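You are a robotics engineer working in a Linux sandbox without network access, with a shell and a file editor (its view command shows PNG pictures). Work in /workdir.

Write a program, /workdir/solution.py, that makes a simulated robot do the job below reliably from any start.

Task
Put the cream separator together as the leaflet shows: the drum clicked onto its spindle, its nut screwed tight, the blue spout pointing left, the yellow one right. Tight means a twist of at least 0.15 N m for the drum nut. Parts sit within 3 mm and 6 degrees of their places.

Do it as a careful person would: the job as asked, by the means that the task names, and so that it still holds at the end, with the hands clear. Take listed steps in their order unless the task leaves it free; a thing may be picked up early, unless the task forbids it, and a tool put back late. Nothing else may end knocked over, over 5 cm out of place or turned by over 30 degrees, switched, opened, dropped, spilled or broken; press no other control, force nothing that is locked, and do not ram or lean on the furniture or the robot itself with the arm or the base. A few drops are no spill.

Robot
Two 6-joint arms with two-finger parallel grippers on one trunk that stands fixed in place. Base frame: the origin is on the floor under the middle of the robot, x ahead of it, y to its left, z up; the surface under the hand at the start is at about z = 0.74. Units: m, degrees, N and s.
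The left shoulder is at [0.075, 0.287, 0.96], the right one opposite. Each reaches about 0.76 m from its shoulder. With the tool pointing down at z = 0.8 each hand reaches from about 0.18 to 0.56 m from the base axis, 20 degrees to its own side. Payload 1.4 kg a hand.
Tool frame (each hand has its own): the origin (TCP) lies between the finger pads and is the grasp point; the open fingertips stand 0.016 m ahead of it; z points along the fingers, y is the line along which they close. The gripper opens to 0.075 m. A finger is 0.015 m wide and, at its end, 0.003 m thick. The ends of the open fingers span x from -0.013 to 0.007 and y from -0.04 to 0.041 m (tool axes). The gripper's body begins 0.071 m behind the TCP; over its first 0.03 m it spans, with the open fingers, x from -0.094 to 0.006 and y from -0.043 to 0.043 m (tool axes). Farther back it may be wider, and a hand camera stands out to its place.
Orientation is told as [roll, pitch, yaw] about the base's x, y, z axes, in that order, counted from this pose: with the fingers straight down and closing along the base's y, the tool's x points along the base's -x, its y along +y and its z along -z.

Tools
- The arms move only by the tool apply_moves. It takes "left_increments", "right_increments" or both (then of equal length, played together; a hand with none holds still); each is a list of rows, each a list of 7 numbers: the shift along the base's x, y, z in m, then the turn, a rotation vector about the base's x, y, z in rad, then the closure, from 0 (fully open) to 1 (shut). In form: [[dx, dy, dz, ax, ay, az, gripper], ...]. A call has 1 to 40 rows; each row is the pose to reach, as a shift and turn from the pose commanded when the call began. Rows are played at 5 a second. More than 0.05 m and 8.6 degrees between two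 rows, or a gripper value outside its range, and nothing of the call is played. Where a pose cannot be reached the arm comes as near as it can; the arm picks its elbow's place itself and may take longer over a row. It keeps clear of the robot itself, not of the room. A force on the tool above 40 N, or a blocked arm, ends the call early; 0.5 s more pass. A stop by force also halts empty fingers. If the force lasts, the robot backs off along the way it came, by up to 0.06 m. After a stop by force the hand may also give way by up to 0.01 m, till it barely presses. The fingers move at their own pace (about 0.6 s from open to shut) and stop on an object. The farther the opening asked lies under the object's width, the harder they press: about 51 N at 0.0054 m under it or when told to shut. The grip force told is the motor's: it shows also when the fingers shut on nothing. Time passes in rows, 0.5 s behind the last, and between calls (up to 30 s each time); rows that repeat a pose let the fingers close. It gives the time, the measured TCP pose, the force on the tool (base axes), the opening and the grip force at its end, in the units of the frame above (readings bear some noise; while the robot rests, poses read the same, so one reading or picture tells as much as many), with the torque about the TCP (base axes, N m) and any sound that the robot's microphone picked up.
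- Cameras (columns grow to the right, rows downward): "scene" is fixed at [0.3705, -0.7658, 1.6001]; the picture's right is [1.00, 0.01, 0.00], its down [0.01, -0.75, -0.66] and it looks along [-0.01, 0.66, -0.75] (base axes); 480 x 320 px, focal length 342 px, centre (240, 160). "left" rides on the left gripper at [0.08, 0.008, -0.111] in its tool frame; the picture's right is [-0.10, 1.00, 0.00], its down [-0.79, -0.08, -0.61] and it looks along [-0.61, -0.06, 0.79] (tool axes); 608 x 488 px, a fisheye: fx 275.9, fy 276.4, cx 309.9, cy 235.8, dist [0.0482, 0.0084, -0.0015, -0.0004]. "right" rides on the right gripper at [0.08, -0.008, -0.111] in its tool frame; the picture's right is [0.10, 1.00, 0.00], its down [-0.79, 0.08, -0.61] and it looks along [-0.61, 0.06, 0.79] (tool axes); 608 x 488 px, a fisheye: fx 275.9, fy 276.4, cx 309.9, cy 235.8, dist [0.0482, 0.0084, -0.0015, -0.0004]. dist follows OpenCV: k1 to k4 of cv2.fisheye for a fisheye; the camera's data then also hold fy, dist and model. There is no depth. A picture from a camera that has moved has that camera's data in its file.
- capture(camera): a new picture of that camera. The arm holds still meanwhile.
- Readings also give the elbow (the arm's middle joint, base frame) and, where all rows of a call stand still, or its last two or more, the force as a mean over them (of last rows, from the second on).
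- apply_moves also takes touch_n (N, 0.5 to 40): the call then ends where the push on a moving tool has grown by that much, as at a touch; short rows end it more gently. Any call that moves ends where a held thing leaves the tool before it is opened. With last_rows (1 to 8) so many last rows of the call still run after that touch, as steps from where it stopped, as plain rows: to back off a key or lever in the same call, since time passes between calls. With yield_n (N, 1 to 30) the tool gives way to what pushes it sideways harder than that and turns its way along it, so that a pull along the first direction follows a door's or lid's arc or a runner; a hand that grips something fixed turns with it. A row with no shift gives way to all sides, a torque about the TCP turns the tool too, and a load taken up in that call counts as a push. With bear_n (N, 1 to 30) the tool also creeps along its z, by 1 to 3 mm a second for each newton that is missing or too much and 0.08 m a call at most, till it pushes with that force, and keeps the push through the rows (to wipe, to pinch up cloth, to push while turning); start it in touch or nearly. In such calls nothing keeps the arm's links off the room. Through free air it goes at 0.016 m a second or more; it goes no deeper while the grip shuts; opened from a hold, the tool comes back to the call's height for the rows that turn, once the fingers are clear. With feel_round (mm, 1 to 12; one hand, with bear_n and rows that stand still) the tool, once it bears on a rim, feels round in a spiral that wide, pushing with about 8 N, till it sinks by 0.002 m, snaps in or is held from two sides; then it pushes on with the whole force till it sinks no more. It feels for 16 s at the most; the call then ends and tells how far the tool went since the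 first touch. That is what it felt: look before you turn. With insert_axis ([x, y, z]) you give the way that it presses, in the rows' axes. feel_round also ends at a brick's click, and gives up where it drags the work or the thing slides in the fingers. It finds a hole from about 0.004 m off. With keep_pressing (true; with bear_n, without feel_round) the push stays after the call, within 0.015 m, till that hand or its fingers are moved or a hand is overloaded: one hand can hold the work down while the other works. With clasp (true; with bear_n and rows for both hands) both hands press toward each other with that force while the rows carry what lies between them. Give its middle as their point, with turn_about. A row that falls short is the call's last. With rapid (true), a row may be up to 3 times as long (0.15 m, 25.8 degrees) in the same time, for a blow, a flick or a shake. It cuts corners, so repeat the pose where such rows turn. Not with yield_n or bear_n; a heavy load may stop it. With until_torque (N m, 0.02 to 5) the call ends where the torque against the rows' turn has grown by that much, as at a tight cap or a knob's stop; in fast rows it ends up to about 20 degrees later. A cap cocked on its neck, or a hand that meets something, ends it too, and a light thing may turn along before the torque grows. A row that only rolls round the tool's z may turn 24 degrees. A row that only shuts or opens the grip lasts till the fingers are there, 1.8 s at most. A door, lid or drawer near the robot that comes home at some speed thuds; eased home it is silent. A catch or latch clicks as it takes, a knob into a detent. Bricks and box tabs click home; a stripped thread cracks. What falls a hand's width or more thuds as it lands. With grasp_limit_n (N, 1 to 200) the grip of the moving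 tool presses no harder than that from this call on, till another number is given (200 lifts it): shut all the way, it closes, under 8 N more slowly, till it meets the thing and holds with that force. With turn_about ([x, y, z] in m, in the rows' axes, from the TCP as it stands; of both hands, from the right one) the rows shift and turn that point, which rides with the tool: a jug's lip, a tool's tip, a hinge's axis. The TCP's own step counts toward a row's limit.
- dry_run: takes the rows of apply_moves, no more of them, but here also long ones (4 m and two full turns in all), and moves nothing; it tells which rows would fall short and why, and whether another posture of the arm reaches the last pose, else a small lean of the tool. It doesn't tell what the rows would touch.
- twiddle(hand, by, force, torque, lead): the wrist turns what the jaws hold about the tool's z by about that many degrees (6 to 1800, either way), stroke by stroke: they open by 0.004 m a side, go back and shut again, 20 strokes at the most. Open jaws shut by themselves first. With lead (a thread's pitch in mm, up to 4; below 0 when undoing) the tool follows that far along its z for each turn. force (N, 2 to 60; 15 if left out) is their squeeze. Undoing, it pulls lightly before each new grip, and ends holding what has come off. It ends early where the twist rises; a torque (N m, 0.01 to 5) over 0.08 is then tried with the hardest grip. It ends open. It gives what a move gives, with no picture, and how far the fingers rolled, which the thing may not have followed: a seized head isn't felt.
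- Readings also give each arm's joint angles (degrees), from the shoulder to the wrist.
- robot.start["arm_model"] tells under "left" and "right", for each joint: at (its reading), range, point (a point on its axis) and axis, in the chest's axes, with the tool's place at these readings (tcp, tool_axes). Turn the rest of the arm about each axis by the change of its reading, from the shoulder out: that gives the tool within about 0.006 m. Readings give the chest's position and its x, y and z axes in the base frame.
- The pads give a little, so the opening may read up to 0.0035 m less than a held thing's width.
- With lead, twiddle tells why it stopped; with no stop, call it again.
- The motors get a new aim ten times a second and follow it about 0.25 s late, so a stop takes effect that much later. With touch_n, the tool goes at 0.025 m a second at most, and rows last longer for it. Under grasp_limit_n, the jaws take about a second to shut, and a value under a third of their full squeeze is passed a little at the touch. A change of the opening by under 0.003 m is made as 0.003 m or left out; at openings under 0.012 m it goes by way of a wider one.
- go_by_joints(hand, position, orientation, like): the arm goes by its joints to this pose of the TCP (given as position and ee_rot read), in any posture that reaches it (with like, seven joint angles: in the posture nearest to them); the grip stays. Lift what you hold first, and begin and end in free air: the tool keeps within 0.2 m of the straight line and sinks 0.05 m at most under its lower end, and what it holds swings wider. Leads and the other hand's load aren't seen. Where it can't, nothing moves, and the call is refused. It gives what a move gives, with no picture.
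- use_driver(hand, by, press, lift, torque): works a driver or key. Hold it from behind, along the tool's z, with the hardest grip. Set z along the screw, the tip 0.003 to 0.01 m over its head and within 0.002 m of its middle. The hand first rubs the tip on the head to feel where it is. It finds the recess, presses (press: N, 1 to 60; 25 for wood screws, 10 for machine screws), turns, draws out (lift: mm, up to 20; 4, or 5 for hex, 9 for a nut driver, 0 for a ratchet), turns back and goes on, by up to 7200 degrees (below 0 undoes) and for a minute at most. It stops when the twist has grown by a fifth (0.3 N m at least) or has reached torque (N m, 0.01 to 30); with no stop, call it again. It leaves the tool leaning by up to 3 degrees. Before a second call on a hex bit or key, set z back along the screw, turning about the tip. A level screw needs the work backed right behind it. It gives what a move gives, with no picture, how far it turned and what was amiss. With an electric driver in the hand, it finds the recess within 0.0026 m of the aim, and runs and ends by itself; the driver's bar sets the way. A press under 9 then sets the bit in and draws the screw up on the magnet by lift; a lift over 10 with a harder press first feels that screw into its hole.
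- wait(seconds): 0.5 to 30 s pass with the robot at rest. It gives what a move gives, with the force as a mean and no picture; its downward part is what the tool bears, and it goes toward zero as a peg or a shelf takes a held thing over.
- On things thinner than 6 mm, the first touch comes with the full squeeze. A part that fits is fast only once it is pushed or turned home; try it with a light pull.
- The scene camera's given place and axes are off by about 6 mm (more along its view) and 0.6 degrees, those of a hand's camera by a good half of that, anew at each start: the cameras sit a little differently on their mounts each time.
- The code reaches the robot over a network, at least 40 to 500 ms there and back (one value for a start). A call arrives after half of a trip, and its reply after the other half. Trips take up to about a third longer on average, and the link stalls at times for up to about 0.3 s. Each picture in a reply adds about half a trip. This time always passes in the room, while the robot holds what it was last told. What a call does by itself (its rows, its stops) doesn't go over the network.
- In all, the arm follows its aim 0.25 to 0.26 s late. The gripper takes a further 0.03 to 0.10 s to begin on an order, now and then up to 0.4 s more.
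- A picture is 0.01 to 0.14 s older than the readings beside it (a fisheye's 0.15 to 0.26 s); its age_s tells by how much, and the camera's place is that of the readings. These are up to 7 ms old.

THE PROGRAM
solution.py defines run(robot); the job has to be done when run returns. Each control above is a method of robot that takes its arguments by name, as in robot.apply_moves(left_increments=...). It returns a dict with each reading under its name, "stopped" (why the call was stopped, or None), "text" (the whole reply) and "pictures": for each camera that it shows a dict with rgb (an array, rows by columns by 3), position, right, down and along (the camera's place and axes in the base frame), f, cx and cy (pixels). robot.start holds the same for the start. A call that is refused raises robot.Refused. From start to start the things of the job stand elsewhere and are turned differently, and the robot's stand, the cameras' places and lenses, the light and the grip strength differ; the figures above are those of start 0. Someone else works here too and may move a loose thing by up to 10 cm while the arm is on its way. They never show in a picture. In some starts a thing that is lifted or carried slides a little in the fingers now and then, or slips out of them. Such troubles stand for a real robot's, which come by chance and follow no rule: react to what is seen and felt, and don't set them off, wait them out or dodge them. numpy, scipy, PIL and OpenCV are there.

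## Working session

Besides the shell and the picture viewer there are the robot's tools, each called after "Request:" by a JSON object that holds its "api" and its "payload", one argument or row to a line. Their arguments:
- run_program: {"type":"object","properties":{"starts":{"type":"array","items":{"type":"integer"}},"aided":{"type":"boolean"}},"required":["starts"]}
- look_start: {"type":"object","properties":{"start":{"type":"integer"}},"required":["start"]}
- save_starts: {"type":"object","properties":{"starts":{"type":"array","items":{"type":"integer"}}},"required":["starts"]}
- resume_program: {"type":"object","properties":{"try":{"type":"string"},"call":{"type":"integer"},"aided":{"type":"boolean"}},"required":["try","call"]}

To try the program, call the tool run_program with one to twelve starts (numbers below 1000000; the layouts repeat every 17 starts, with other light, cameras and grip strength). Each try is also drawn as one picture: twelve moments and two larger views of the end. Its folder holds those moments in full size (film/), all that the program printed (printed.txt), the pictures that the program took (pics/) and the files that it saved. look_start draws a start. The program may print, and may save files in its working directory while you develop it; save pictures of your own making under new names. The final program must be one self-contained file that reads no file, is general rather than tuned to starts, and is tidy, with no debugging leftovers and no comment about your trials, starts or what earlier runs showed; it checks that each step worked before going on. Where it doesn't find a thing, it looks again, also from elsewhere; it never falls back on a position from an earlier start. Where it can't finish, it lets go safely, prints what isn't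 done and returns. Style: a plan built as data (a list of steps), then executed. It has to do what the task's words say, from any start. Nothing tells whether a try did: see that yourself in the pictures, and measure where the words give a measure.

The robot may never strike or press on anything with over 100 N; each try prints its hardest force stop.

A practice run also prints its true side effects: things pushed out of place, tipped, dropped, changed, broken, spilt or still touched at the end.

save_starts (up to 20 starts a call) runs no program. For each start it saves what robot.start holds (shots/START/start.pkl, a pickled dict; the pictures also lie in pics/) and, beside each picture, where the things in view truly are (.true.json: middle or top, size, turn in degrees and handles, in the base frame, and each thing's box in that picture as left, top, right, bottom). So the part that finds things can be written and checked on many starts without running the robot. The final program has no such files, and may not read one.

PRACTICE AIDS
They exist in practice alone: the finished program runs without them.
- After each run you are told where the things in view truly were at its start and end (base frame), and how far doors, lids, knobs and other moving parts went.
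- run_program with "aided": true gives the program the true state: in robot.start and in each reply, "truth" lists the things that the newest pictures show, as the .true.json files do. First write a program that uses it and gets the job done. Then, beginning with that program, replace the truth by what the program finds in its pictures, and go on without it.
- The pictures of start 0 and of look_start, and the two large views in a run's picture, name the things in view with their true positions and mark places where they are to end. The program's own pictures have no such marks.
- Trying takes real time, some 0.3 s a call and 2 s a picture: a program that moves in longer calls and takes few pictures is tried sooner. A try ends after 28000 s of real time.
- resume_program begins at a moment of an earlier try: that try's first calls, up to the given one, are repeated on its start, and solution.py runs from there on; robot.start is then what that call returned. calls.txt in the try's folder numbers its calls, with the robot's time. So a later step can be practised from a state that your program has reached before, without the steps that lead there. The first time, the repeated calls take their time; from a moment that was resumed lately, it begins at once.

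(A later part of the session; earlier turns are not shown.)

```bash
cd /workdir; cat src/g_rig.py src/d_belief.py
```

```text
# ---------------------------------------------------------------- moving and looking

FRICTION = np.array([0.28, 0.2, 0.25, 0.42, 0.6, 0.6]) * DEG
SCATTER = np.array([0.1, 0.2, 0.3, 0.25, 0.15, 0.15]) * DEG
STIFFNESS = np.array([80, 80, 80, 10, 10, 10])
FINE_JOINTS = [1, 3, 4]
MISHAPS = ("out of reach", "leant on something")
BRISK, CALM, SLOW = 35 * MM, 12 * MM, 4 * MM


def strides(tools):
    """How far the tool goes between poses, with a radian of turn counted as 0.3 m."""
    cosines = (np.sum(tools[..., 1:, :3, :3] * tools[..., :-1, :3, :3], axis=(-1, -2)) - 1) / 2
    return np.maximum(norm(np.diff(tools[..., :3, 3], axis=-2)), 0.3 * np.arccos(np.clip(cosines, -1, 1)))


def subdivided(hand, postures, most):
    """The postures, with as many between them as keep every stride under most."""
    postures = np.array(postures)
    while (counts := np.ceil(strides(tool_at(hand, postures)) / most + 1e-9).astype(int)).max() > 1:
        postures = np.vstack([postures[0]] + [np.linspace(a, b, n + 1)[1:] for a, b, n in zip(postures, postures[1:], counts)])
    return postures


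def paced(hand, postures, pace):
    """One posture for each row along a path, easing in and out."""
    postures = subdivided(hand, postures, 10 * MM)
    along = np.r_[0, np.cumsum(strides(tool_at(hand, postures)) + 1e-9)]
    marks = [along[-1]]
    while marks[-1] > 0:
        marks.append(marks[-1] - min(pace, 0.8 * MM + 0.6 * (along[-1] - marks[-1]), 5 * MM + 0.4 * marks[-1]))
    return np.stack([np.interp(marks[::-1], along, column) for column in postures.T], 1)


class Servo:
    """Learns how far each joint trails its command: by a drift, by the load, and by friction when it moves."""

    def __init__(self, hand):
        self.hand, self.mass = hand, 0.0
        self.drift, self.scale = np.zeros(6), np.ones(6)
        self.covariance = np.tile(np.diag([0.2 * DEG, 0.2]) ** 2, (6, 1, 1))

    def loads(self, joints):
        """The held weight's torques, and the friction as an angle; it grows with what a joint bears."""
        tool, points, axes = linkage(self.hand, joints)
        held = np.cross(axes, tool[:3, 3] - points)[:, 2] * 9.81 * self.mass
        return held, FRICTION + 0.17 * np.abs(held - weight_torques(tool, points, axes)) / STIFFNESS

    def friction(self, joints):
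        return self.scale * self.loads(joints)[1]

    def trail(self, joints, directions=0):
        held, friction = self.loads(joints)
        return self.drift + held / STIFFNESS + directions * self.scale * friction

    def doubt(self, angle):
        self.covariance[:, 0, 0] += angle**2

    def learn(self, joints, directions, trail):
        surprise = np.clip(trail - self.trail(joints, directions), -3 * SCATTER, 3 * SCATTER)
        for j in np.flatnonzero(directions):
            terms = np.array([1, directions[j] * self.loads(joints)[1][j]])
            shared = self.covariance[j] @ terms
            gain = shared / (terms @ shared + SCATTER[j] ** 2)
            self.drift[j] += gain[0] * surprise[j]
            self.scale[j] = np.clip(self.scale[j] + gain[1] * surprise[j], 0.3, 2.5)
            self.covariance[j] += np.diag([0.03 * DEG, 0.02]) ** 2 - np.outer(gain, shared)


class Rig:
    """The robot: moves that make up for the joints' friction, and pictures that go into the belief."""

    sounds = ""

    def __init__(self, robot, kinds):
        self.robot, self.belief = robot, Belief(kinds)
        self.servos = {hand: Servo(hand) for hand in SIDE}
        self.closure = {hand: 0.0 for hand in SIDE}
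        self.commands = {hand: self.read_joints(robot.start, hand) for hand in SIDE}
        self.take(robot.start)

    @staticmethod
    def read_joints(reply, hand):
        rotation = Rotation.from_euler("xyz", reply[hand + "_ee_rot"], degrees=True).as_matrix()
        return joints_for(hand, frame(reply[hand + "_position"], rotation @ DOWN))

    def take(self, reply):
        self.reply = reply
        self.sounds += "".join(line for line in reply["text"].splitlines() if line.startswith("heard"))
        joints = {hand: self.read_joints(reply, hand) for hand in SIDE}
        self.belief.follow({hand: Reading(joints[hand], self.commands[hand] - joints[hand], reply[hand + "_width"])
                            for hand in SIDE})

    def joints(self, hand):
        return self.belief.readings[hand].joints

    def width(self, hand):
        return self.belief.readings[hand].width

    def anchor(self, hand):
        """Gives the arm a command that is known exactly, where it stands."""
        tool = tool_at(hand, self.joints(hand))
        angles = Rotation.from_matrix(tool[:3, :3] @ DOWN).as_euler("xyz", degrees=True)
        reply = self.robot.go_by_joints(hand=hand, position=tool[:3, 3].tolist(), orientation=angles.tolist())
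        self.commands[hand] = self.joints(hand)
        self.take(reply)

    def rows(self, hand, commands):
        """Joint commands as rows, with turns that run on past half a circle."""
        start, rows = tool_at(hand, self.commands[hand]), [np.zeros(7)]
        for tool in tool_at(hand, commands):
            row = np.r_[difference(tool, start), self.closure[hand]]
            if norm(row[3:6] - rows[-1][3:6]) > np.pi:
                row[3:6] -= 2 * np.pi * unit(row[3:6])
            rows.append(row)
        return np.array(rows[1:])

    def play(self, hand, commands, **options):
        """Sends joint commands, in as few calls as their number and their turns allow."""
        commands = subdivided(hand, np.vstack([self.commands[hand], commands]), 42 * MM)[1:]
        while len(commands):
            rows = self.rows(hand, commands[:40])
            count = 1 + np.cumprod(norm(np.diff(rows[:, 3:6], axis=0)) < 8.5 * DEG).sum()
            reply = self.robot.apply_moves(**{hand + "_increments": rows[:count].tolist()}, **options)
            self.commands[hand], commands = commands[count - 1], commands[count:]
            self.take(reply)
            if why := reply["stopped"] or next((words for words in MISHAPS if words in reply["text"]), None):
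                self.anchor(hand)
                raise Trouble(f"the {hand} arm was stopped: {why}")

    def move(self, hand, postures, pace, free=True):
        """Takes the joints' readings through these postures, then eases the command so that they rest."""
        servo = self.servos[hand]
        path = paced(hand, np.vstack([self.joints(hand), postures]), pace)
        steps = np.diff(path, axis=0)
        directions = np.sign(steps) * (np.abs(steps).sum(0) > 0.05 * DEG)
        commands = np.array([joints + servo.trail(joints, way) for joints, way in zip(path[1:], directions)])
        start = self.joints(hand)
        self.play(hand, np.vstack([commands, commands[-1], path[-1] + servo.trail(path[-1])]))
        servo.doubt(0.008 * min(norm(path[-1] - start), 0.6))
        if free:
            steady = np.cumprod(directions[::-1] == directions[-1], axis=0)[::-1]
            beyond = (self.joints(hand) - path[-1]) * directions[-1]
            telling = (beyond < -2 * SCATTER) | (np.abs(np.sum(steps * steady, axis=0)) > 2 * SCATTER)
            servo.learn(path[-1], directions[-1] * telling, commands[-1] - self.joints(hand))

    def postures_to(self, hand, tool):
        """The postures along a straight line from where the tool is."""
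        start = self.belief.tool(hand)
        count = int(strides(np.array([start, tool]))[0] / (15 * MM)) + 1
        postures = np.array([self.belief.joints_to(hand, blend(start, tool, (i + 1) / count)) for i in range(count)])
        if joint_room(postures).min() < min(0, joint_room(self.joints(hand)) - 0.2 * DEG):
            raise Trouble(f"the {hand} arm can't reach")
        return postures

    def glide(self, hand, tool, pace=CALM, free=True):
        self.move(hand, self.postures_to(hand, tool), pace, free)

    def urge(self, hand, goal, axes, within):
        """Brings the tool near a goal against a light drag, by aiming past it along these axes."""
        aim = goal
        for _ in range(4):
            self.glide(hand, aim, SLOW, free=False)
            short = (goal - self.belief.tool(hand))[:3, 3] @ axes
            if norm(short) < within:
                break
            aim = shifted(aim, axes @ np.clip(short, -6 * MM, 6 * MM))

    def nudge(self, hand, point, shift, free=True):
        """Shifts a point that rides with the tool by shoulder and wrist alone: few joints, little error."""
        change = np.zeros(6)
        change[FINE_JOINTS] = np.linalg.solve(point_slopes(hand, self.joints(hand), point)[:, FINE_JOINTS], shift)
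        if np.abs(change).max() > 4 * DEG or joint_room(self.joints(hand) + change) < 0:
            self.glide(hand, shifted(self.belief.tool(hand), shift), SLOW, free)
        else:
            self.move(hand, [self.joints(hand) + change], SLOW, free)

    def sinking(self, hand, point, depth):
        """The shoulder's turn that lowers a point riding with the tool, and the point's shift with it."""
        slope = point_slopes(hand, self.joints(hand), point)[:, 1]
        return np.eye(6)[1] * depth / -slope[2], slope * depth / -slope[2]

    def swing(self, hand, point, shift):
        """The wrist's turn that shifts a point riding with the tool sideways."""
        slopes = point_slopes(hand, self.joints(hand), point)
        return np.r_[0, 0, 0, np.linalg.solve(slopes[:2, 3:5], shift[:2]), 0]

    def rub(self, hand, point, shift, reach, depth=5 * MM):
        """Bears lightly on a rim, and sweeps a point to and fro round a place so that it drops into a hole there."""
        joints = self.joints(hand)
        slopes, friction = point_slopes(hand, joints, point), self.servos[hand].friction(joints)
        levers, force = norm(slopes[:2].T), depth * STIFFNESS[1] / slopes[2, 1] ** 2
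        middle = joints + self.servos[hand].trail(joints) + self.swing(hand, point, shift) - force * slopes[2] / STIFFNESS
        slow = np.interp(np.arange(37), [0, 3, 14, 34, 36], [0, 0, 1, -1, -1])
        commands = np.tile(middle, (37, 1))
        commands[:, 1] += friction[1]
        commands[:, 3] += slow * reach / levers[3] + np.sign(np.diff(slow, prepend=0)) * friction[3]
        commands[:, 4] += np.resize([0, 1, 0, -1], 37) * (reach / levers[4] + friction[4] + 0.5 * force * levers[4] / STIFFNESS[4])
        self.play(hand, np.vstack([commands, middle]))

    def press(self, hand, tool, force):
        """Pushes down from about this pose, by winding up the soft joints, and eases off again."""
        joints = self.belief.joints_to(hand, tool)
        wind = point_slopes(hand, joints, tool_at(hand, joints)[:3, 3]).T @ (-force * Z) / STIFFNESS
        rising = np.linspace(0, 1, int(force / 3.5) + 2)
        self.play(hand, joints + self.servos[hand].trail(joints) + np.r_[rising, 1, rising[::-1]][:, None] * wind)

    def wind(self, hand, tools):
        """Takes a tool that grips something through these poses; gives the twist about z that holds it back."""
        path = np.array([self.belief.joints_to(hand, tool) for tool in tools])
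        commands = [joints + self.servos[hand].trail(joints, way) for joints, way in zip(path[1:], np.sign(np.diff(path, axis=0)))]
        self.play(hand, np.array(commands + commands[-1:]))
        upright = linkage(hand, path[-1])[2][:, 2]
        return upright @ (self.joints(hand) - path[-1]) / np.sum(upright**2 / STIFFNESS)

    def reaches(self, hand, postures):
        """Whether the robot itself finds this path in reach and clear of its own body."""
        postures = subdivided(hand, np.vstack([self.joints(hand), postures]), 60 * MM)[1:]
        some = np.unique(np.linspace(0, len(postures) - 1, 40).astype(int))
        return "fall short" not in self.robot.dry_run(**{hand + "_increments": self.rows(hand, postures[some]).tolist()})["text"]

    def set_opening(self, hand, opening, force=200):
        self.closure[hand] = float(np.clip(1 - opening / OPEN, 0, 1))
        self.play(hand, np.tile(self.commands[hand], (3, 1)), grasp_limit_n=force)

    def picture(self, hand):
        return Picture(self.robot.capture(camera=hand)["pictures"][hand], hand, self.belief.readings)


# ---------------------------------------------------------------- what is known


@dataclass
class Reading:
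    """An arm's joints as read, how far they trail their command, and the gripper's opening."""

    joints: np.ndarray
    trail: np.ndarray
    width: float


class Thing:
    """A part of the separator. Its pose is in the base frame, or in the tool frame of its holder."""

    def __init__(self, kind, slot):
        self.kind, self.slot = kind, slot
        self.shapes = SHAPES[kind]
        self.body, self.hue = self.shapes[0], HUE_OF.get(kind, "grey")
        self.middle = self.body.height / 2 * Z
        self.pose = self.holder = None
        self.fitted = self.missed = self.faint = False

    def bodies(self, pose):
        return [(shape, pose @ shape.place) for shape in self.shapes]


# An arm's errors: joint offsets, sag under weight, backlash, the place of its foot, the camera's
# mount, and a slack that changes as the arm moves.
OFFSET, SAG, LASH, FOOT, SEAT, SLACK = (slice(6 * i, 6 * i + 6) for i in range(6))
ARM_GUESS = np.r_[np.zeros(6), np.array([0, 0.04, 0, 0.28, 0.28, 0]) * DEG,
                  [-0.35, -0.04, -0.03, -0.05, -0.22, -0.2], np.zeros(18)]
ARM_SPREAD = np.r_[[1.8 * DEG] * 6, np.array([0, 0.04, 0.06, 0.2, 0.2, 0.1]) * DEG, [0.15, 0.05, 0.05, 0.08, 0.12, 0.12],
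                   [2.5 * MM] * 3, [0.5 * DEG] * 3, [3 * MM] * 3, [0.3 * DEG] * 3, [0.45 * MM] * 3, [0.1 * DEG] * 3]
TRUNK_SPREAD = np.array([7 * MM, 0, 0, 0, 0, 1.5 * DEG])
LEAST_QUALITY = 0.42


def spread(across, up, tilt, yaw):
    """A pose's standard deviations, from millimetres and degrees."""
    return np.array([across * MM, across * MM, up * MM, tilt * DEG, tilt * DEG, yaw * DEG])


class Belief:
    """One Kalman filter over the errors of both arms and the poses of all things."""

    def __init__(self, kinds):
        self.arm_slot = {hand: 36 * i + np.arange(36) for i, hand in enumerate(SIDE)}
        self.things = [Thing(kind, 72 + 6 * i + np.arange(6)) for i, kind in enumerate(kinds)]
        self.errors = {hand: ARM_GUESS.copy() for hand in SIDE}
        self.covariance = np.diag(np.r_[ARM_SPREAD, ARM_SPREAD, np.zeros(6 * len(kinds))] ** 2)
        feet = np.concatenate([slot[FOOT] for slot in self.arm_slot.values()])
        trunk = np.vstack([np.linalg.inv(twists(shoulder(hand))) * TRUNK_SPREAD for hand in SIDE])
        self.covariance[np.ix_(feet, feet)] += trunk @ trunk.T
        self.readings = {}
        self.woods = {hand: [] for hand in SIDE}

    def all(self, kind):
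        return [thing for thing in self.things if thing.kind == kind]

    def one(self, kind):
        return self.all(kind)[0]

    def known(self):
        return [thing for thing in self.things if thing.pose is not None]

    def held(self, hand):
        return next((thing for thing in self.things if thing.holder == hand), None)

    def follow(self, readings):
        """Takes new readings; the farther an arm has moved, the less is known of its slack."""
        for hand, reading in readings.items():
            moved = norm(reading.joints - self.readings.get(hand, reading).joints)
            keep = np.exp(-moved / (20 * DEG) - 0.25 * min(1, moved / DEG) - 0.02)
            slot = self.arm_slot[hand][SLACK]
            self.errors[hand][SLACK] *= keep
            self.covariance[slot] *= keep
            self.covariance[:, slot] *= keep
            self.covariance[slot, slot] += (1 - keep**2) * ARM_SPREAD[SLACK] ** 2
        self.readings = readings

    def true_tool(self, hand, joints, trail=np.zeros(6)):
        """Where the tool truly is at these readings, and how that depends on the arm's errors."""
        errors = self.errors[hand]
        tool, points, axes = linkage(hand, joints)
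        torques = weight_torques(tool, points, axes)
        hinges = np.vstack([np.cross(points, axes).T, axes.T])
        slopes = np.hstack([hinges, hinges * torques, hinges * trail, twists(shoulder(hand)),
                            np.zeros((6, 6)), twists(tool[:3, 3])])
        tool = tool_at(hand, joints + errors[OFFSET] + errors[SAG] * torques + errors[LASH] * trail)
        tool = nudged(tool, errors[FOOT], shoulder(hand))
        return nudged(tool, errors[SLACK], tool[:3, 3]), slopes

    def tool(self, hand):
        return self.true_tool(hand, self.readings[hand].joints, self.readings[hand].trail)[0]

    def joints_to(self, hand, tool, trail=np.zeros(6)):
        """The readings at which the tool truly has this pose."""
        wanted = tool
        for _ in range(4):
            wanted = wanted @ inverse(self.true_tool(hand, joints_for(hand, wanted), trail)[0]) @ tool
        return joints_for(hand, wanted)

    def read_as(self, hand, postures):
        """About how the joints read when the arm truly has these postures."""
        errors, usual = self.errors[hand], np.array([10, 25, 75, 65, 90, 0]) * DEG
        tools = inverse(nudged(np.eye(4), errors[FOOT], shoulder(hand))) @ tool_at(hand, postures)
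        return joints_for(hand, tools) - errors[OFFSET] - errors[SAG] * weight_torques(*linkage(hand, usual))

    def mount(self, hand):
        return nudged(MOUNT[hand], self.errors[hand][SEAT], MOUNT[hand][:3, 3])

    def where(self, thing):
        return self.tool(thing.holder) @ thing.pose if thing.holder else thing.pose

    def suppose(self, thing, pose, deviations, holder=None):
        """Forgets what was known of a thing and starts from this pose, given in the base frame."""
        parent = self.tool(holder) if holder else np.eye(4)
        thing.pose, thing.holder = inverse(parent) @ pose, holder
        axes = np.kron(np.eye(2), parent[:3, :3])
        self.covariance[thing.slot] = self.covariance[:, thing.slot] = 0
        self.covariance[np.ix_(thing.slot, thing.slot)] = axes.T @ np.diag(deviations**2) @ axes

    def loosen(self, thing, deviations):
        """Allows that the thing may have moved by about this much."""
        axes = np.kron(np.eye(2), self.tool(thing.holder)[:3, :3] if thing.holder else np.eye(3))
        self.covariance[np.ix_(thing.slot, thing.slot)] += axes.T @ np.diag(deviations**2) @ axes

    def slide(self, thing, size):
        """Allows that a held thing may have slid between the pads, by about so many millimetres."""
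        self.covariance[thing.slot, thing.slot] += (size * np.array([MM, 0.1 * MM, MM, 0.3 * DEG, 2 * DEG, 0.3 * DEG])) ** 2

    def tool_slopes(self, hand):
        slopes = np.zeros((6, len(self.covariance)))
        slopes[:, self.arm_slot[hand]] = self.true_tool(hand, self.readings[hand].joints, self.readings[hand].trail)[1]
        return slopes

    def camera_slopes(self, hand):
        slopes, tool = self.tool_slopes(hand), self.tool(hand)
        slopes[:, self.arm_slot[hand][SEAT]] = twists((tool @ self.mount(hand))[:3, 3], tool[:3, :3])
        return slopes

    def thing_slopes(self, thing):
        slopes = self.tool_slopes(thing.holder) if thing.holder else np.zeros((6, len(self.covariance)))
        axes = self.tool(thing.holder)[:3, :3] if thing.holder else np.eye(3)
        slopes[:, thing.slot] = twists(carry(self.where(thing), thing.middle), axes)
        return slopes

    def absorb(self, slopes, sighting):
        shared = self.covariance @ slopes.T
        gain = shared @ np.linalg.inv(np.eye(6) + sighting.information @ slopes @ shared)
        change = gain @ sighting.pull
        self.covariance -= gain @ sighting.information @ shared.T
        self.covariance = (self.covariance + self.covariance.T) / 2
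        for hand in SIDE:
            self.errors[hand] += change[self.arm_slot[hand]]
        for thing in self.known():
            thing.pose = nudged(thing.pose, change[thing.slot], carry(thing.pose, thing.middle))

    def measure(self, picture, outline, centre, slopes, least):
        """Fits an outline and gives the quality; learns from it if that is at least the least."""
        slopes = np.linalg.solve(twists(centre), slopes - self.camera_slopes(picture.hand))
        sighting = fit_outline(picture, outline, centre, slopes @ self.covariance @ slopes.T)
        if sighting is None:
            return None
        if sighting.surprise > 4.5:
            return 0.0
        if sighting.quality >= least:
            self.absorb(slopes, sighting)
            picture.pose = self.tool(picture.hand) @ self.mount(picture.hand)
        return sighting.quality

    def attend(self, picture):
        self.follow(picture.readings)
        picture.aim(self.tool(picture.hand) @ self.mount(picture.hand), self.mount(picture.hand))
        if len(self.woods[picture.hand]) < 9 and (wood := picture.wood()) is not None:
            self.woods[picture.hand].append(wood)

    def hue_score(self, picture, pixels, hue):
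        return picture.hue_score(pixels, hue, np.median(self.woods[picture.hand], 0))

    def see_fingers(self, picture):
        tool = self.tool(picture.hand)
        points, tangents = finger_edges(picture.readings[picture.hand].width)

        def outline(twist):
            pose = nudged(tool, twist, tool[:3, 3])
            return carry(pose, points), tangents @ pose[:3, :3].T

        self.measure(picture, outline, tool[:3, 3], self.tool_slopes(picture.hand), 0.6)
        picture.aim(picture.pose, self.mount(picture.hand))

    def see_stand(self, picture):
        """The two front edges of the robot's stand are a landmark for a camera ahead of it."""
        line = STAND_EDGE + np.linspace(-0.25, 0.25, 80)[:, None] * Y
        points = np.vstack([line, line - STAND_THICKNESS * Z])
        points = points[picture.shows(points)]

        def outline(twist):
            return carry(nudged(np.eye(4), twist, STAND_EDGE), points), np.tile(turn(twist[3:]) @ Y, (len(points), 1))

        if picture.eye[0] > STAND_EDGE[0] + 0.1 and len(points) > len(line):
            self.measure(picture, outline, STAND_EDGE, np.zeros((6, len(self.covariance))), 0.55)

    def bodies(self, but=None):
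        return [body for thing in self.known() if thing is not but for body in thing.bodies(self.where(thing))]

    def visible_edges(self, picture, thing, pose):
        """A thing's edges at this pose, without those that anything hides."""
        step = 3.5 * norm(carry(pose, thing.middle) - picture.eye) / picture.focal[0]
        own, rest, all_points, all_tangents = thing.bodies(pose), self.bodies(but=thing), [], []
        for shape, place in own:
            points, tangents = shape.edges(carry(inverse(place), picture.eye), step)
            points, tangents = carry(place, points), tangents @ place[:3, :3].T
            seen = picture.shows(points)
            rays = unit(points - picture.eye)
            for body, stand in own + rest:
                middle = carry(stand, body.height / 2 * Z) - picture.eye
                near = seen & (middle @ middle - (rays @ middle) ** 2 < body.reach**2)
                if stand is not place and near.any():
                    back = inverse(stand)
                    seen[near] = ~body.hides(carry(back, points[near]), carry(back, picture.eye))
            all_points.append(points[seen])
            all_tangents.append(tangents[seen])
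        return np.vstack(all_points), np.vstack(all_tangents)

    def see(self, picture, thing, least=LEAST_QUALITY):
        """The quality of a thing's fit in a picture, from 0 to 1; None if it is out of view."""
        pose = self.where(thing)
        centre = carry(pose, thing.middle)
        if angle_between(centre - picture.eye, picture.pose[:3, 2]) > 70 * DEG:
            return None
        last = {}

        def outline(twist):
            if not last or norm((twist - last["twist"]) * [1, 1, 1, 0.05, 0.05, 0.05]) > 1.2 * MM:
                last.update(twist=twist, edges=self.visible_edges(picture, thing, nudged(pose, twist, centre)))
            change = nudged(pose, twist, centre) @ inverse(nudged(pose, last["twist"], centre))
            return carry(change, last["edges"][0]), last["edges"][1] @ change[:3, :3].T

        return self.measure(picture, outline, centre, self.thing_slopes(thing), least)
```

```bash
cd /workdir; cat src/b_shapes.py; cat zdev.py; cat rep.py
```

```text
# ---------------------------------------------------------------- shapes

AROUND = 80 * MM


class Turned:
    """A body of revolution: a closed profile of (radius, height) in mm, counter-clockwise.

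    Corners listed as dull make no dependable line in a picture.
    """

    def __init__(self, profile, dull=(), place=np.eye(4)):
        self.corners = np.array(profile, float) * MM
        self.dull, self.place = dull, place
        self.sides = np.roll(self.corners, -1, 0) - self.corners
        self.lengths = norm(self.sides)
        self.normals = unit(self.sides[:, ::-1] * [1, -1])
        self.levels = np.sum(self.normals * self.corners, axis=1)
        self.radius, self.height = self.corners.max(0)
        self.reach = np.hypot(self.radius, self.height / 2)

    def hides(self, points, eye):
        """Which points the body hides from the eye, all in its own frame."""
        far = norm(eye - points)[:, None]
        ray = (eye - points) / far
        a, b = self.normals.T
        e, g = self.levels - b * points[:, 2:], -b * ray[:, 2:]
        pp, rr, pr = (np.sum(u[:, :2] * v[:, :2], axis=1, keepdims=True)
                      for u, v in ((points, points), (ray, ray), (points, ray)))
        square = a * a * rr - g * g
        square[np.abs(square) < 1e-12] = 1e-12
        under_root = e * e * rr - 2 * e * g * pr + g * g * pp - a * a * (pp * rr - pr * pr)
        root = np.abs(a) * np.sqrt(np.maximum(under_root, 0))
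        hidden = np.zeros(len(points), bool)
        for sign in (1, -1):
            t = (e * g - a * a * pr + sign * root) / square
            r = np.sqrt(np.maximum(pp + 2 * t * pr + t * t * rr, 0)) - self.corners[:, 0]
            z = points[:, 2:] + t * ray[:, 2:] - self.corners[:, 1]
            share = (r * self.sides[:, 0] + z * self.sides[:, 1]) / self.lengths**2
            hidden |= ((t > 0.8 * MM) & (t < far) & (share >= 0) & (share <= 1)
                       & (under_root >= 0) & (np.abs(a * r + b * z) < 1e-5)).any(1)
        return hidden

    def edges(self, eye, step):
        """Points and tangents of the rims and silhouettes that the eye sees."""
        points, tangents, toward = [], [], heading(eye)
        for i, (r, z) in enumerate(self.corners):
            if r > 0 and i not in self.dull:
                count = max(10, int(2 * np.pi * r / step))
                rings = about(2, toward + (np.arange(count) + 0.5) * 2 * np.pi / count)
                points.append(rings @ [r, 0, z])
                tangents.append(rings @ Y)
            outward, upward = self.normals[i]
            if outward > 0.05 and self.lengths[i] > 3 * MM:
                graze = (self.levels[i] - upward * eye[2]) / (outward * max(norm(eye[:2]), 1e-6))
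                count = max(1, int(self.lengths[i] / step))
                line = self.corners[i] + (np.arange(count)[:, None] + 0.5) / count * self.sides[i]
                for sign in (1, -1) if abs(graze) < 0.98 else ():
                    plane = np.array([about(2, toward + sign * np.arccos(graze))[:, 0], Z])
                    points.append(line @ plane)
                    tangents.append(np.tile(unit(self.sides[i]) @ plane, (count, 1)))
        points, tangents = np.vstack(points), np.vstack(tangents)
        seen = ~self.hides(points, eye)
        return points[seen], tangents[seen]

    @lru_cache(None)
    def gap_table(self):
        """Signed distance to the profile on a millimetre grid."""
        outline = ((self.corners + [0, AROUND]) / MM).astype(np.float32)
        outline[outline[:, 0] == 0, 0] = -20
        size = (int((self.radius + AROUND) / MM), int((self.height + 2 * AROUND) / MM))
        return -MM * np.array([[cv2.pointPolygonTest(outline, (float(r), float(z)), True)
                                for z in range(size[1])] for r in range(size[0])], np.float32)

    def gap(self, points):
        table = self.gap_table()
        r = np.minimum(norm(points[..., :2]) / MM + 0.5, len(table) - 1).astype(int)
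        z = np.clip((points[..., 2] + AROUND) / MM + 0.5, 0, table.shape[1] - 1).astype(int)
        return table[r, z]

    @lru_cache(None)
    def templates(self):
        """Edge points, their tangents and inner points, as seen from every tenth degree off the axis."""
        skin, views = self.skin(self.reach / 8), []
        for angle in np.arange(19) * 10 * DEG:
            sideways = turn(angle * Y)
            eye = self.height / 2 * Z + 0.33 * sideways[:, 2] + 1e-4 * X
            points, tangents = self.edges(eye, self.reach / 10)
            inner = skin[~self.hides(skin, eye)]
            behind = inner + 2 * (inner - eye)
            cover = sum(self.hides(behind + 7 * MM * side, eye).astype(int) for side in np.r_[sideways.T[:2], -sideways.T[:2]])
            inner = inner[cover == cover.max()]
            views.append([part[np.linspace(0, len(part) - 1, count).astype(int)]
                          for part, count in ((points, 48), (tangents, 48), (inner, 16))])
        return [np.array(part, np.float32) for part in zip(*views)]

    def rests(self):
        """Each way to lie on a flat top, as the axis's tilt and the origin's height."""
        both = np.vstack([self.corners, self.corners * [-1, 1]])
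        hull = cv2.convexHull(both.astype(np.float32))[:, 0].astype(float)
        found = [(0.0, 0.0)]
        for a, b in zip(hull, np.roll(hull, -1, 0)):
            down = unit(b - a)[::-1] * [1, -1]
            share = (np.array([0, 0.35 * self.height]) - a) @ (b - a) / ((b - a) @ (b - a))
            if down[0] > -1e-6 and down[1] > -0.99 and norm(b - a) > 10 * MM and 0 < share < 1:
                found.append((np.arccos(-down[1]), down @ a))
        return found

    @lru_cache(None)
    def skin(self, step):
        """Points that cover the surface."""
        rings = []
        for corner, side, length in zip(self.corners, self.sides, self.lengths):
            for share in np.arange(0, 1, min(1, step / length)):
                r, z = corner + share * side
                count = max(1, int(2 * np.pi * r / step))
                rings.append(about(2, np.arange(count) * 2 * np.pi / count) @ [r, 0, z])
        return np.vstack(rings)


def rod(radius, length, place=np.eye(4), dull=()):
    return Turned([(0, 0), (radius, 0), (radius, length), (0, length)], dull, place)


NOZZLE = rod(8.5, 53, frame([0.058, 0, 0.0195], turn(90 * DEG * Y)), dull=(1, 2))
NOZZLE_TIP = rod(8.5, 20, frame([0.111, 0, 0.0195], turn(124 * DEG * Y)), dull=(1,))
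SCREWS = [rod(5, 2, frame([0, side * 0.084, 0.005]), dull=(1,)) for side in (1, -1)]
SHAPES = {
    "base": [Turned([(0, 0), (74, 0), (73.8, 6.5), (66, 10), (58, 92.8), (52, 92.8), (52, 85), (14, 85),
                     (14, 89), (5.2, 89), (5.2, 97.6), (3.5, 99.3), (0, 99.3)], dull=(7, 9))] + SCREWS,
    "drum bottom": [Turned([(0, 12), (6.1, 12), (6.1, 0), (28, 0), (28, 11.5), (36, 11.5), (36, 16.3),
                            (11.3, 16.3), (11.3, 32.5), (6.6, 32.5), (6.6, 73.5), (4.7, 73.5), (4.7, 86),
                            (3.5, 88), (0, 88)], dull=(1, 4, 7, 9, 11))],
    "cone disc": [Turned([(27, 0), (28, 0), (28, 1.8), (14, 18.3), (7.4, 18.3), (7.4, 16), (13, 16)],
                         dull=(0, 5, 6))],
    "top disc": [Turned([(27, 0), (28, 0), (28, 1.8), (14, 18.3), (12, 18.3), (12, 30), (7.3, 30), (7.3, 16),
                         (13, 16)], dull=(0, 4, 7, 8))],
    "drum hood": [Turned([(31, 0), (33, 0), (33, 29.7), (17.2, 48), (17.2, 58), (7.1, 58), (7.1, 55), (14, 55),
                          (14, 47), (31, 27)], dull=(0, 6, 7, 8, 9))],
    "drum nut": [Turned([(5.4, 0), (15, 0), (15, 13), (5.4, 13)], dull=(0,))],
    "skim spout": [Turned([(38.3, 5.5), (48, 5.5), (48, 0), (50.5, 0), (50.5, 5.5), (55, 5.5), (55, 50),
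                           (51.8, 50), (51.8, 8), (41.5, 8), (41.5, 22), (38.3, 22)],
                          dull=(1, 2, 3, 4, 8, 9)), NOZZLE, NOZZLE_TIP],
    "cream spout": [Turned([(23.7, 26), (42, 5.5), (48, 5.5), (48, 0), (50.5, 0), (50.5, 5.5), (55, 5.5), (55, 50),
                            (51.8, 50), (51.8, 8), (43, 8), (27.1, 26), (27.1, 28.8), (23.7, 28.8)],
                           dull=(0, 1, 2, 3, 4, 5, 9, 10, 11)), NOZZLE, NOZZLE_TIP],
    "float chamber": [Turned([(7, 5.5), (48, 5.5), (48, 0), (50.5, 0), (50.5, 5.5), (55, 5.5), (55, 36), (52, 36),
                              (52, 8), (32.5, 8), (32.5, 15), (29.5, 15), (29.5, 8), (7, 8)],
                             dull=(0, 1, 2, 3, 4, 8, 9, 12))],
    "milk float": [Turned([(0, 0), (27.85, 0), (27.85, 14), (25.85, 16), (0, 16)])],
    "milk tank": [Turned([(0, 0), (50, 0), (50, 6), (55, 6), (85.1, 34.4), (85.1, 100), (81.7, 100), (81.7, 36.2),
                          (52.4, 8), (11.8, 8), (11.8, 25.8), (7.5, 25.8), (7.5, 8), (0, 8)], dull=(1, 2, 3, 9, 12))],
    "tank stopper": [Turned([(0, 0), (5.6, 0), (5.6, 98), (10.9, 103), (10.9, 119.5), (8.5, 122), (0, 122)],
                            dull=(2, 4))],
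}
SPOUTS = ("skim spout", "cream spout")
HUE_OF = {"base": "green", "top disc": "red", "drum nut": "brass", "skim spout": "blue", "cream spout": "yellow",
          "milk float": "orange", "tank stopper": "black"}

# A finger's outline in the tool frame, y counted from its pad: tip, kink and shoulder of the
# face that the camera sees, then the two ends of the far edge.
FINGER = np.array([[6.1, 2.8, 14.4], [6.3, 7.4, -12.4], [6.4, 25, -54.6], [-6.4, -0.2, 14.1], [-51.9, 2, -39]]) * MM
FINGER_WEDGES = [
    np.array([[6.3, 0, 15], [6.3, 2.8, 15], [-6.4, 0, 15], [-6.4, 2.8, 15],
              [6.3, 0, -12.4], [6.3, 7.4, -12.4], [-29, 0, -12.4], [-29, 7.4, -12.4]]) * MM,
    np.array([[6.3, 0, -12.4], [6.3, 7.4, -12.4], [-29, 0, -12.4], [-29, 7.4, -12.4],
              [6.4, 3, -55], [6.4, 25, -55], [-66, 3, -55], [-66, 25, -55]]) * MM,
    np.array([[6.4, 3, -55], [6.4, 25, -55], [-94, 3, -55], [-94, 25, -55],
              [6.4, 3, -71], [6.4, 25, -71], [-94, 3, -71], [-94, 25, -71]]) * MM,
]
PALM = np.array([[x, y, z] for z in (-62, -101) for x in (6.4, -94) for y in (-48, 48)]) * MM
MOUNT = {hand: frame([0.0805, 0.008 * s, -0.111], Rotation.from_matrix(
    [[-0.0976 * s, -0.78711, -0.60904], [0.99523, -0.07711 * s, -0.05983 * s], [0, -0.61197, 0.79088]]).as_matrix())
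    for hand, s in SIDE.items()}


def both_fingers(points, width):
    return [points * [1, s, 1] + [0, s * width / 2, 0] for s in (-1, 1)]


def finger_edges(width):
    points, tangents = [], []
    for s, finger in zip((-1, 1), both_fingers(FINGER, width)):
        for a, b, first, last, count in ((0, 1, 0.1, 0.85, 8), (1, 2, 0.12, 0.8, 14), (3, 4, 0.05, 0.7, 14)):
            points.append(finger[a] + np.linspace(first, last, count)[:, None] * (finger[b] - finger[a]))
            tangents.append(np.tile(unit(finger[b] - finger[a]), (count, 1)))
        points.append([finger[0] - s * 2.1 * MM * Y])
        tangents.append([Y])
    return np.vstack(points), np.vstack(tangents)


def solid(corners, counts):
    """Points on the faces of a block given by its eight corners."""
    u, v, w = np.meshgrid(*(np.linspace(0, 1, n) for n in counts), indexing="ij")
    outer = (u % 1 == 0) | (v % 1 == 0) | (w % 1 == 0)
    u, v, w = (np.stack([1 - t[outer], t[outer]], 1) for t in (u, v, w))
    return np.einsum("ni,nj,nk,ijkd->nd", u, v, w, corners.reshape(2, 2, 2, 3))


# ================= dev only
import pickle,os,json,time,sys
np.set_printoptions(suppress=True,linewidth=200,precision=1)
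class Spy:
    def __init__(s,r,n=0): s.r=r; s.start=r.start; s.Refused=r.Refused; s.n=n; s.t=0
    def __getattr__(s,name):
        f=getattr(s.r,name)
        def g(**kw):
            r=f(**kw); s.n+=1; s.t=r.get('t',s.t)
            if name not in('capture','dry_run'):
                x=' | '.join(l for l in r['text'].split('\n') if not l.startswith(('stops so far','t:','left_','right_','chest','left joints','right joints')))
                if x: say('NOTE',x[:400])
            if name=='dry_run' and 'short' in r['text']: say('DRY',r['text'][:300])
            return r
        return g
SPY=[None]; LOGF=open('trace.txt','w') if 'runs/' in os.getcwd() or 1 else None
def say(*a): print(f'[{SPY[0].n} {SPY[0].t:.0f}]',*a,file=LOGF,flush=True)
def rel(job,t):
    p=inverse(job.belief.one('base').pose)@job.belief.where(t); return f'{p[:3,3]*1000} tilt{p[:2,2]/DEG} yaw{heading(p[:,0])/DEG:.0f}'
def short(k): return k.split()[0][:4] if 'spout' in k or k.startswith('top') else k.split()[-1][:4]
def wrap_method(cls,name,before=None,after=None):
    f=getattr(cls,name)
    def g(self,*a,**k):
        if before: before(self,*a,**k)
        r=f(self,*a,**k)
        if after: after(self,r,*a,**k)
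        return r
    setattr(cls,name,g)
CUR={}
def after_pic(rig,p,hand): CUR['pic']=p
QS={}
wrap_method(Belief,'see',after=lambda B,q,p,t,*a: QS.__setitem__(t,q))
wrap_method(Job,'look',before=lambda *a: QS.clear())
_print=print
def print(*a,**k):
    _print(*a,**k)
    if not k: say('PRINT',*a)
def after_look(job,_,hand,*a):
    Q=QS
    p=CUR['pic']; B=job.belief; t=B.held(hand) or CUR.get('thing') or B.one('base')
    if t.pose is None: t=B.one('base')
    say('look',hand[0],' '.join(f'{short(k.kind)}{q:.2f}'.replace('0.','.') +'!'*k.missed for k,q in Q.items() if q is not None and (q<0.5 and not k.fitted or k is t or k.kind=='base')),'|',short(t.kind),rel(job,t))
    E=np.vstack([B.visible_edges(p,x,B.where(x))[0] for x in B.known()])
    pickle.dump(dict(jpg=cv2.imencode('.png',np.ascontiguousarray(p.rgb[...,::-1]))[1],focal=p.focal,centre=p.centre,bend=p.bend,pose=p.pose,edges=E.astype(np.float32),target=carry(B.where(t),t.middle),half=t.body.reach*1.3+0.025,things=[(x.kind,B.where(x),x.holder) for x in B.known()],tool=B.tool(hand),width=job.rig.width(hand),hand=hand),open(f'look{SPY[0].n:04}.pkl','wb'))
def after_move(rig,r,hand,postures,pace,free=True):
    t=rig.belief.held(hand)
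    if t and JOB and norm(rig.belief.where(t)[:2,3]-rig.belief.one('base').pose[:2,3])<0.03 or not free: say('  move',pace*1000,'err',(tool_at(hand,rig.joints(hand))-tool_at(hand,np.array(postures[-1])))[:3,3]*1000,rel(JOB[0],t) if t else '','F',np.array(rig.reply.get(hand+'_mean force',rig.reply[hand+'_contact_force'])))
def before_take(job,thing,g):
    if not g: return
    CUR['thing']=thing; T=thing.pose@g.pose
    say('TAKE',thing.kind,g.hand,f'cost{g.cost:.1f} w{g.grip.width} tilt{np.arctan2(g.pose[2,0],-g.pose[2,2])/-DEG:.0f} h{g.pose[2,3]*1000:.0f}',T[:3,3]*1000,joints_for(g.hand,T)/DEG,'STAGE' if g.stage is not None else '')
JOB=[]
wrap_method(Job,'chart',before=lambda job,P: pickle.dump([(dict(rgb=p.rgb,f=p.focal[0],fy=p.focal[1],cx=p.centre[0]+.5,cy=p.centre[1]+.5,dist=p.bend[:4][::-1]),p.hand,{h:vars(r) for h,r in p.readings.items()}) for p in P],open('survey.pkl','wb')))
wrap_method(Job,'push',after=lambda job,r,t,part,f: say('  push',f,rel(job,t)))
wrap_method(Rig,'picture',after=after_pic); wrap_method(Job,'look',after=after_look); wrap_method(Rig,'move',after=after_move); wrap_method(Job,'approach',before=before_take)
wrap_method(Rig,'set_opening',after=lambda rig,r,hand,o,force=200: say('  grip',f'{o*1000:.0f}->{rig.width(hand)*1000:.1f} {rig.reply[hand+"_grip_force"]}N') if o==0 else None)
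def after_play(rig,r,hand,commands,**k):
    F=np.array(rig.reply[hand+'_contact_force'])
    if norm(F)>16: say('  FORCE',F)
wrap_method(Rig,'play',after=after_play)
SERVO=open('servo.txt','w')
def before_learn(sv,q,d,trail):
    if JOB:
        rig=JOB[0].rig; hand=[h for h in SIDE if rig.servos[h] is sv][0]; t=rig.belief.held(hand)
        print(hand,(t.kind if t else 'none').replace(' ','_'),*np.round(np.r_[rig.joints(hand)/DEG,d,trail/DEG,sv.trail(q,d)/DEG],2),file=SERVO,flush=True)
wrap_method(Servo,'learn',before=before_learn)
wrap_method(Rig,'rub',after=lambda rig,r,hand,*a,**k: say('  RUB',rel(JOB[0],rig.belief.held(hand))))
wrap_method(Rig,'wind',after=lambda rig,r,hand,tools: say('  wind',f'{difference(tools[-1],tools[0])[5]/DEG:.0f} twist {r:.2f} T',rig.reply[hand+'_ft_torque'][2],rig.sounds))
def truth_now(job,kind):
    if 'truth' not in SPY[0].start: return
    T=SPY[0].capture(camera='scene')['truth']
    say('TRUTH',[(t['name'],t['centre'],t['yaw'],t['tilt'],t['foot_top_z']) for t in T if t['name']==kind and t['centre'][2]>0.8])
PERSIST=Job.persist
wrap_method(Job,'persist',after=lambda job,r,w,t,step,**k: truth_now(job,step.kind))
wrap_method(Job,'search',before=lambda job,t,*a: say('SEARCH',t.kind),after=lambda job,r,t,*a: say('  found',t.pose is not None and rel(job,t)))
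class Pk(pickle.Pickler):
    def persistent_id(s,o):
        if isinstance(o,Spy): return 'robot'
        if o is SPY[0].Refused: return 'robot'
        if isinstance(o,Turned): return ('shape',ALLSH().index(o))
    def reducer_override(s,o):
        if isinstance(o,type) and globals().get(o.__name__) is o and o.__module__==__name__: return (eval,(o.__name__,))
        return NotImplemented
def ALLSH(): return [x for v in SHAPES.values() for x in v if x is not NOZZLE_TIP]+[PEG,COLLAR,HOLDER,COLUMN,TRUNK,NOZZLE_TIP]
class Un(pickle.Unpickler):
    def persistent_load(s,i): return SPY[0] if i=='robot' else ALLSH()[i[1]]
    def find_class(s,m,n):
        if n=='eval': return lambda x: globals()[x]
        return super().find_class(m,n)
def checkpoint(job,i):
    with open(f'state{i:02}.pkl','wb') as f: Pk(f).dump((job,i,SPY[0].n,SPY[0].t))
    say('CHECKPOINT',i,'call',SPY[0].n)
def truth_all(job):
    if 'truth' in SPY[0].start: say('END',[(short(t['name']),t['yaw'],t['tilt'],t['foot_top_z'][0]) for t in SPY[0].capture(camera='scene')['truth'] if t['name'] in SHAPES])
def fixup(job):
    for t in job.belief.things: t.shapes=SHAPES[t.kind]
    job.troubles=(Trouble,SPY[0].Refused,np.linalg.LinAlgError)
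    if not hasattr(job,'shunned'):
        job.shunned={h:[] for h in SIDE}; job.hand='left'; job.belief.one('base').fitted=True
        for t in job.belief.things: t.missed=t.faint=False
def run(robot):
    if MAXTRIES: PERSIST.__defaults__=(MAXTRIES,)
    SPY[0]=spy=Spy(robot)
    if RESUME: job,first,spy.n,spy.t=Un(open('/workdir/runs/'+RESUME,'rb')).load(); JOB.append(job); fixup(job)
    else:
        job=Job(spy); JOB.append(job); job.survey(); first=0
        say('survey',job.belief.one('base').pose[:3,3]*1000,[t.kind for t in job.belief.things if t.pose is None])
    try:
        if 'before' in globals(): first=before(job)
        for i in range(first,LAST):
            checkpoint(job,i); getattr(job,PLAN[i][0])(PLAN[i][1])
        checkpoint(job,LAST)
        if 'extra' in globals(): extra(job)
    except job.troubles as e: print('TROUBLE',e)
    if LAST==len(PLAN): job.withdraw(); truth_all(job)
import sys,glob,re
for a in sys.argv[1:]:
    for d in sorted(glob.glob(f'/workdir/runs/{a}_*')):
        print('==',d.split('/')[-1]); L=open(d+'/trace.txt').read().split('\n')
        for l in L:
            if re.search('PRINT|SEARCH|found|NOTE|FORCE|RUB|END|DRY|survey|STAGE',l): print(l[:260])
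        print(' '.join(m[1]+':'+m[2] for l in L if (m:=re.search(r'TAKE \S+ (\S{2})\S* \S+ cost(\S+)',l))), '| last',L[-2][:14])
```

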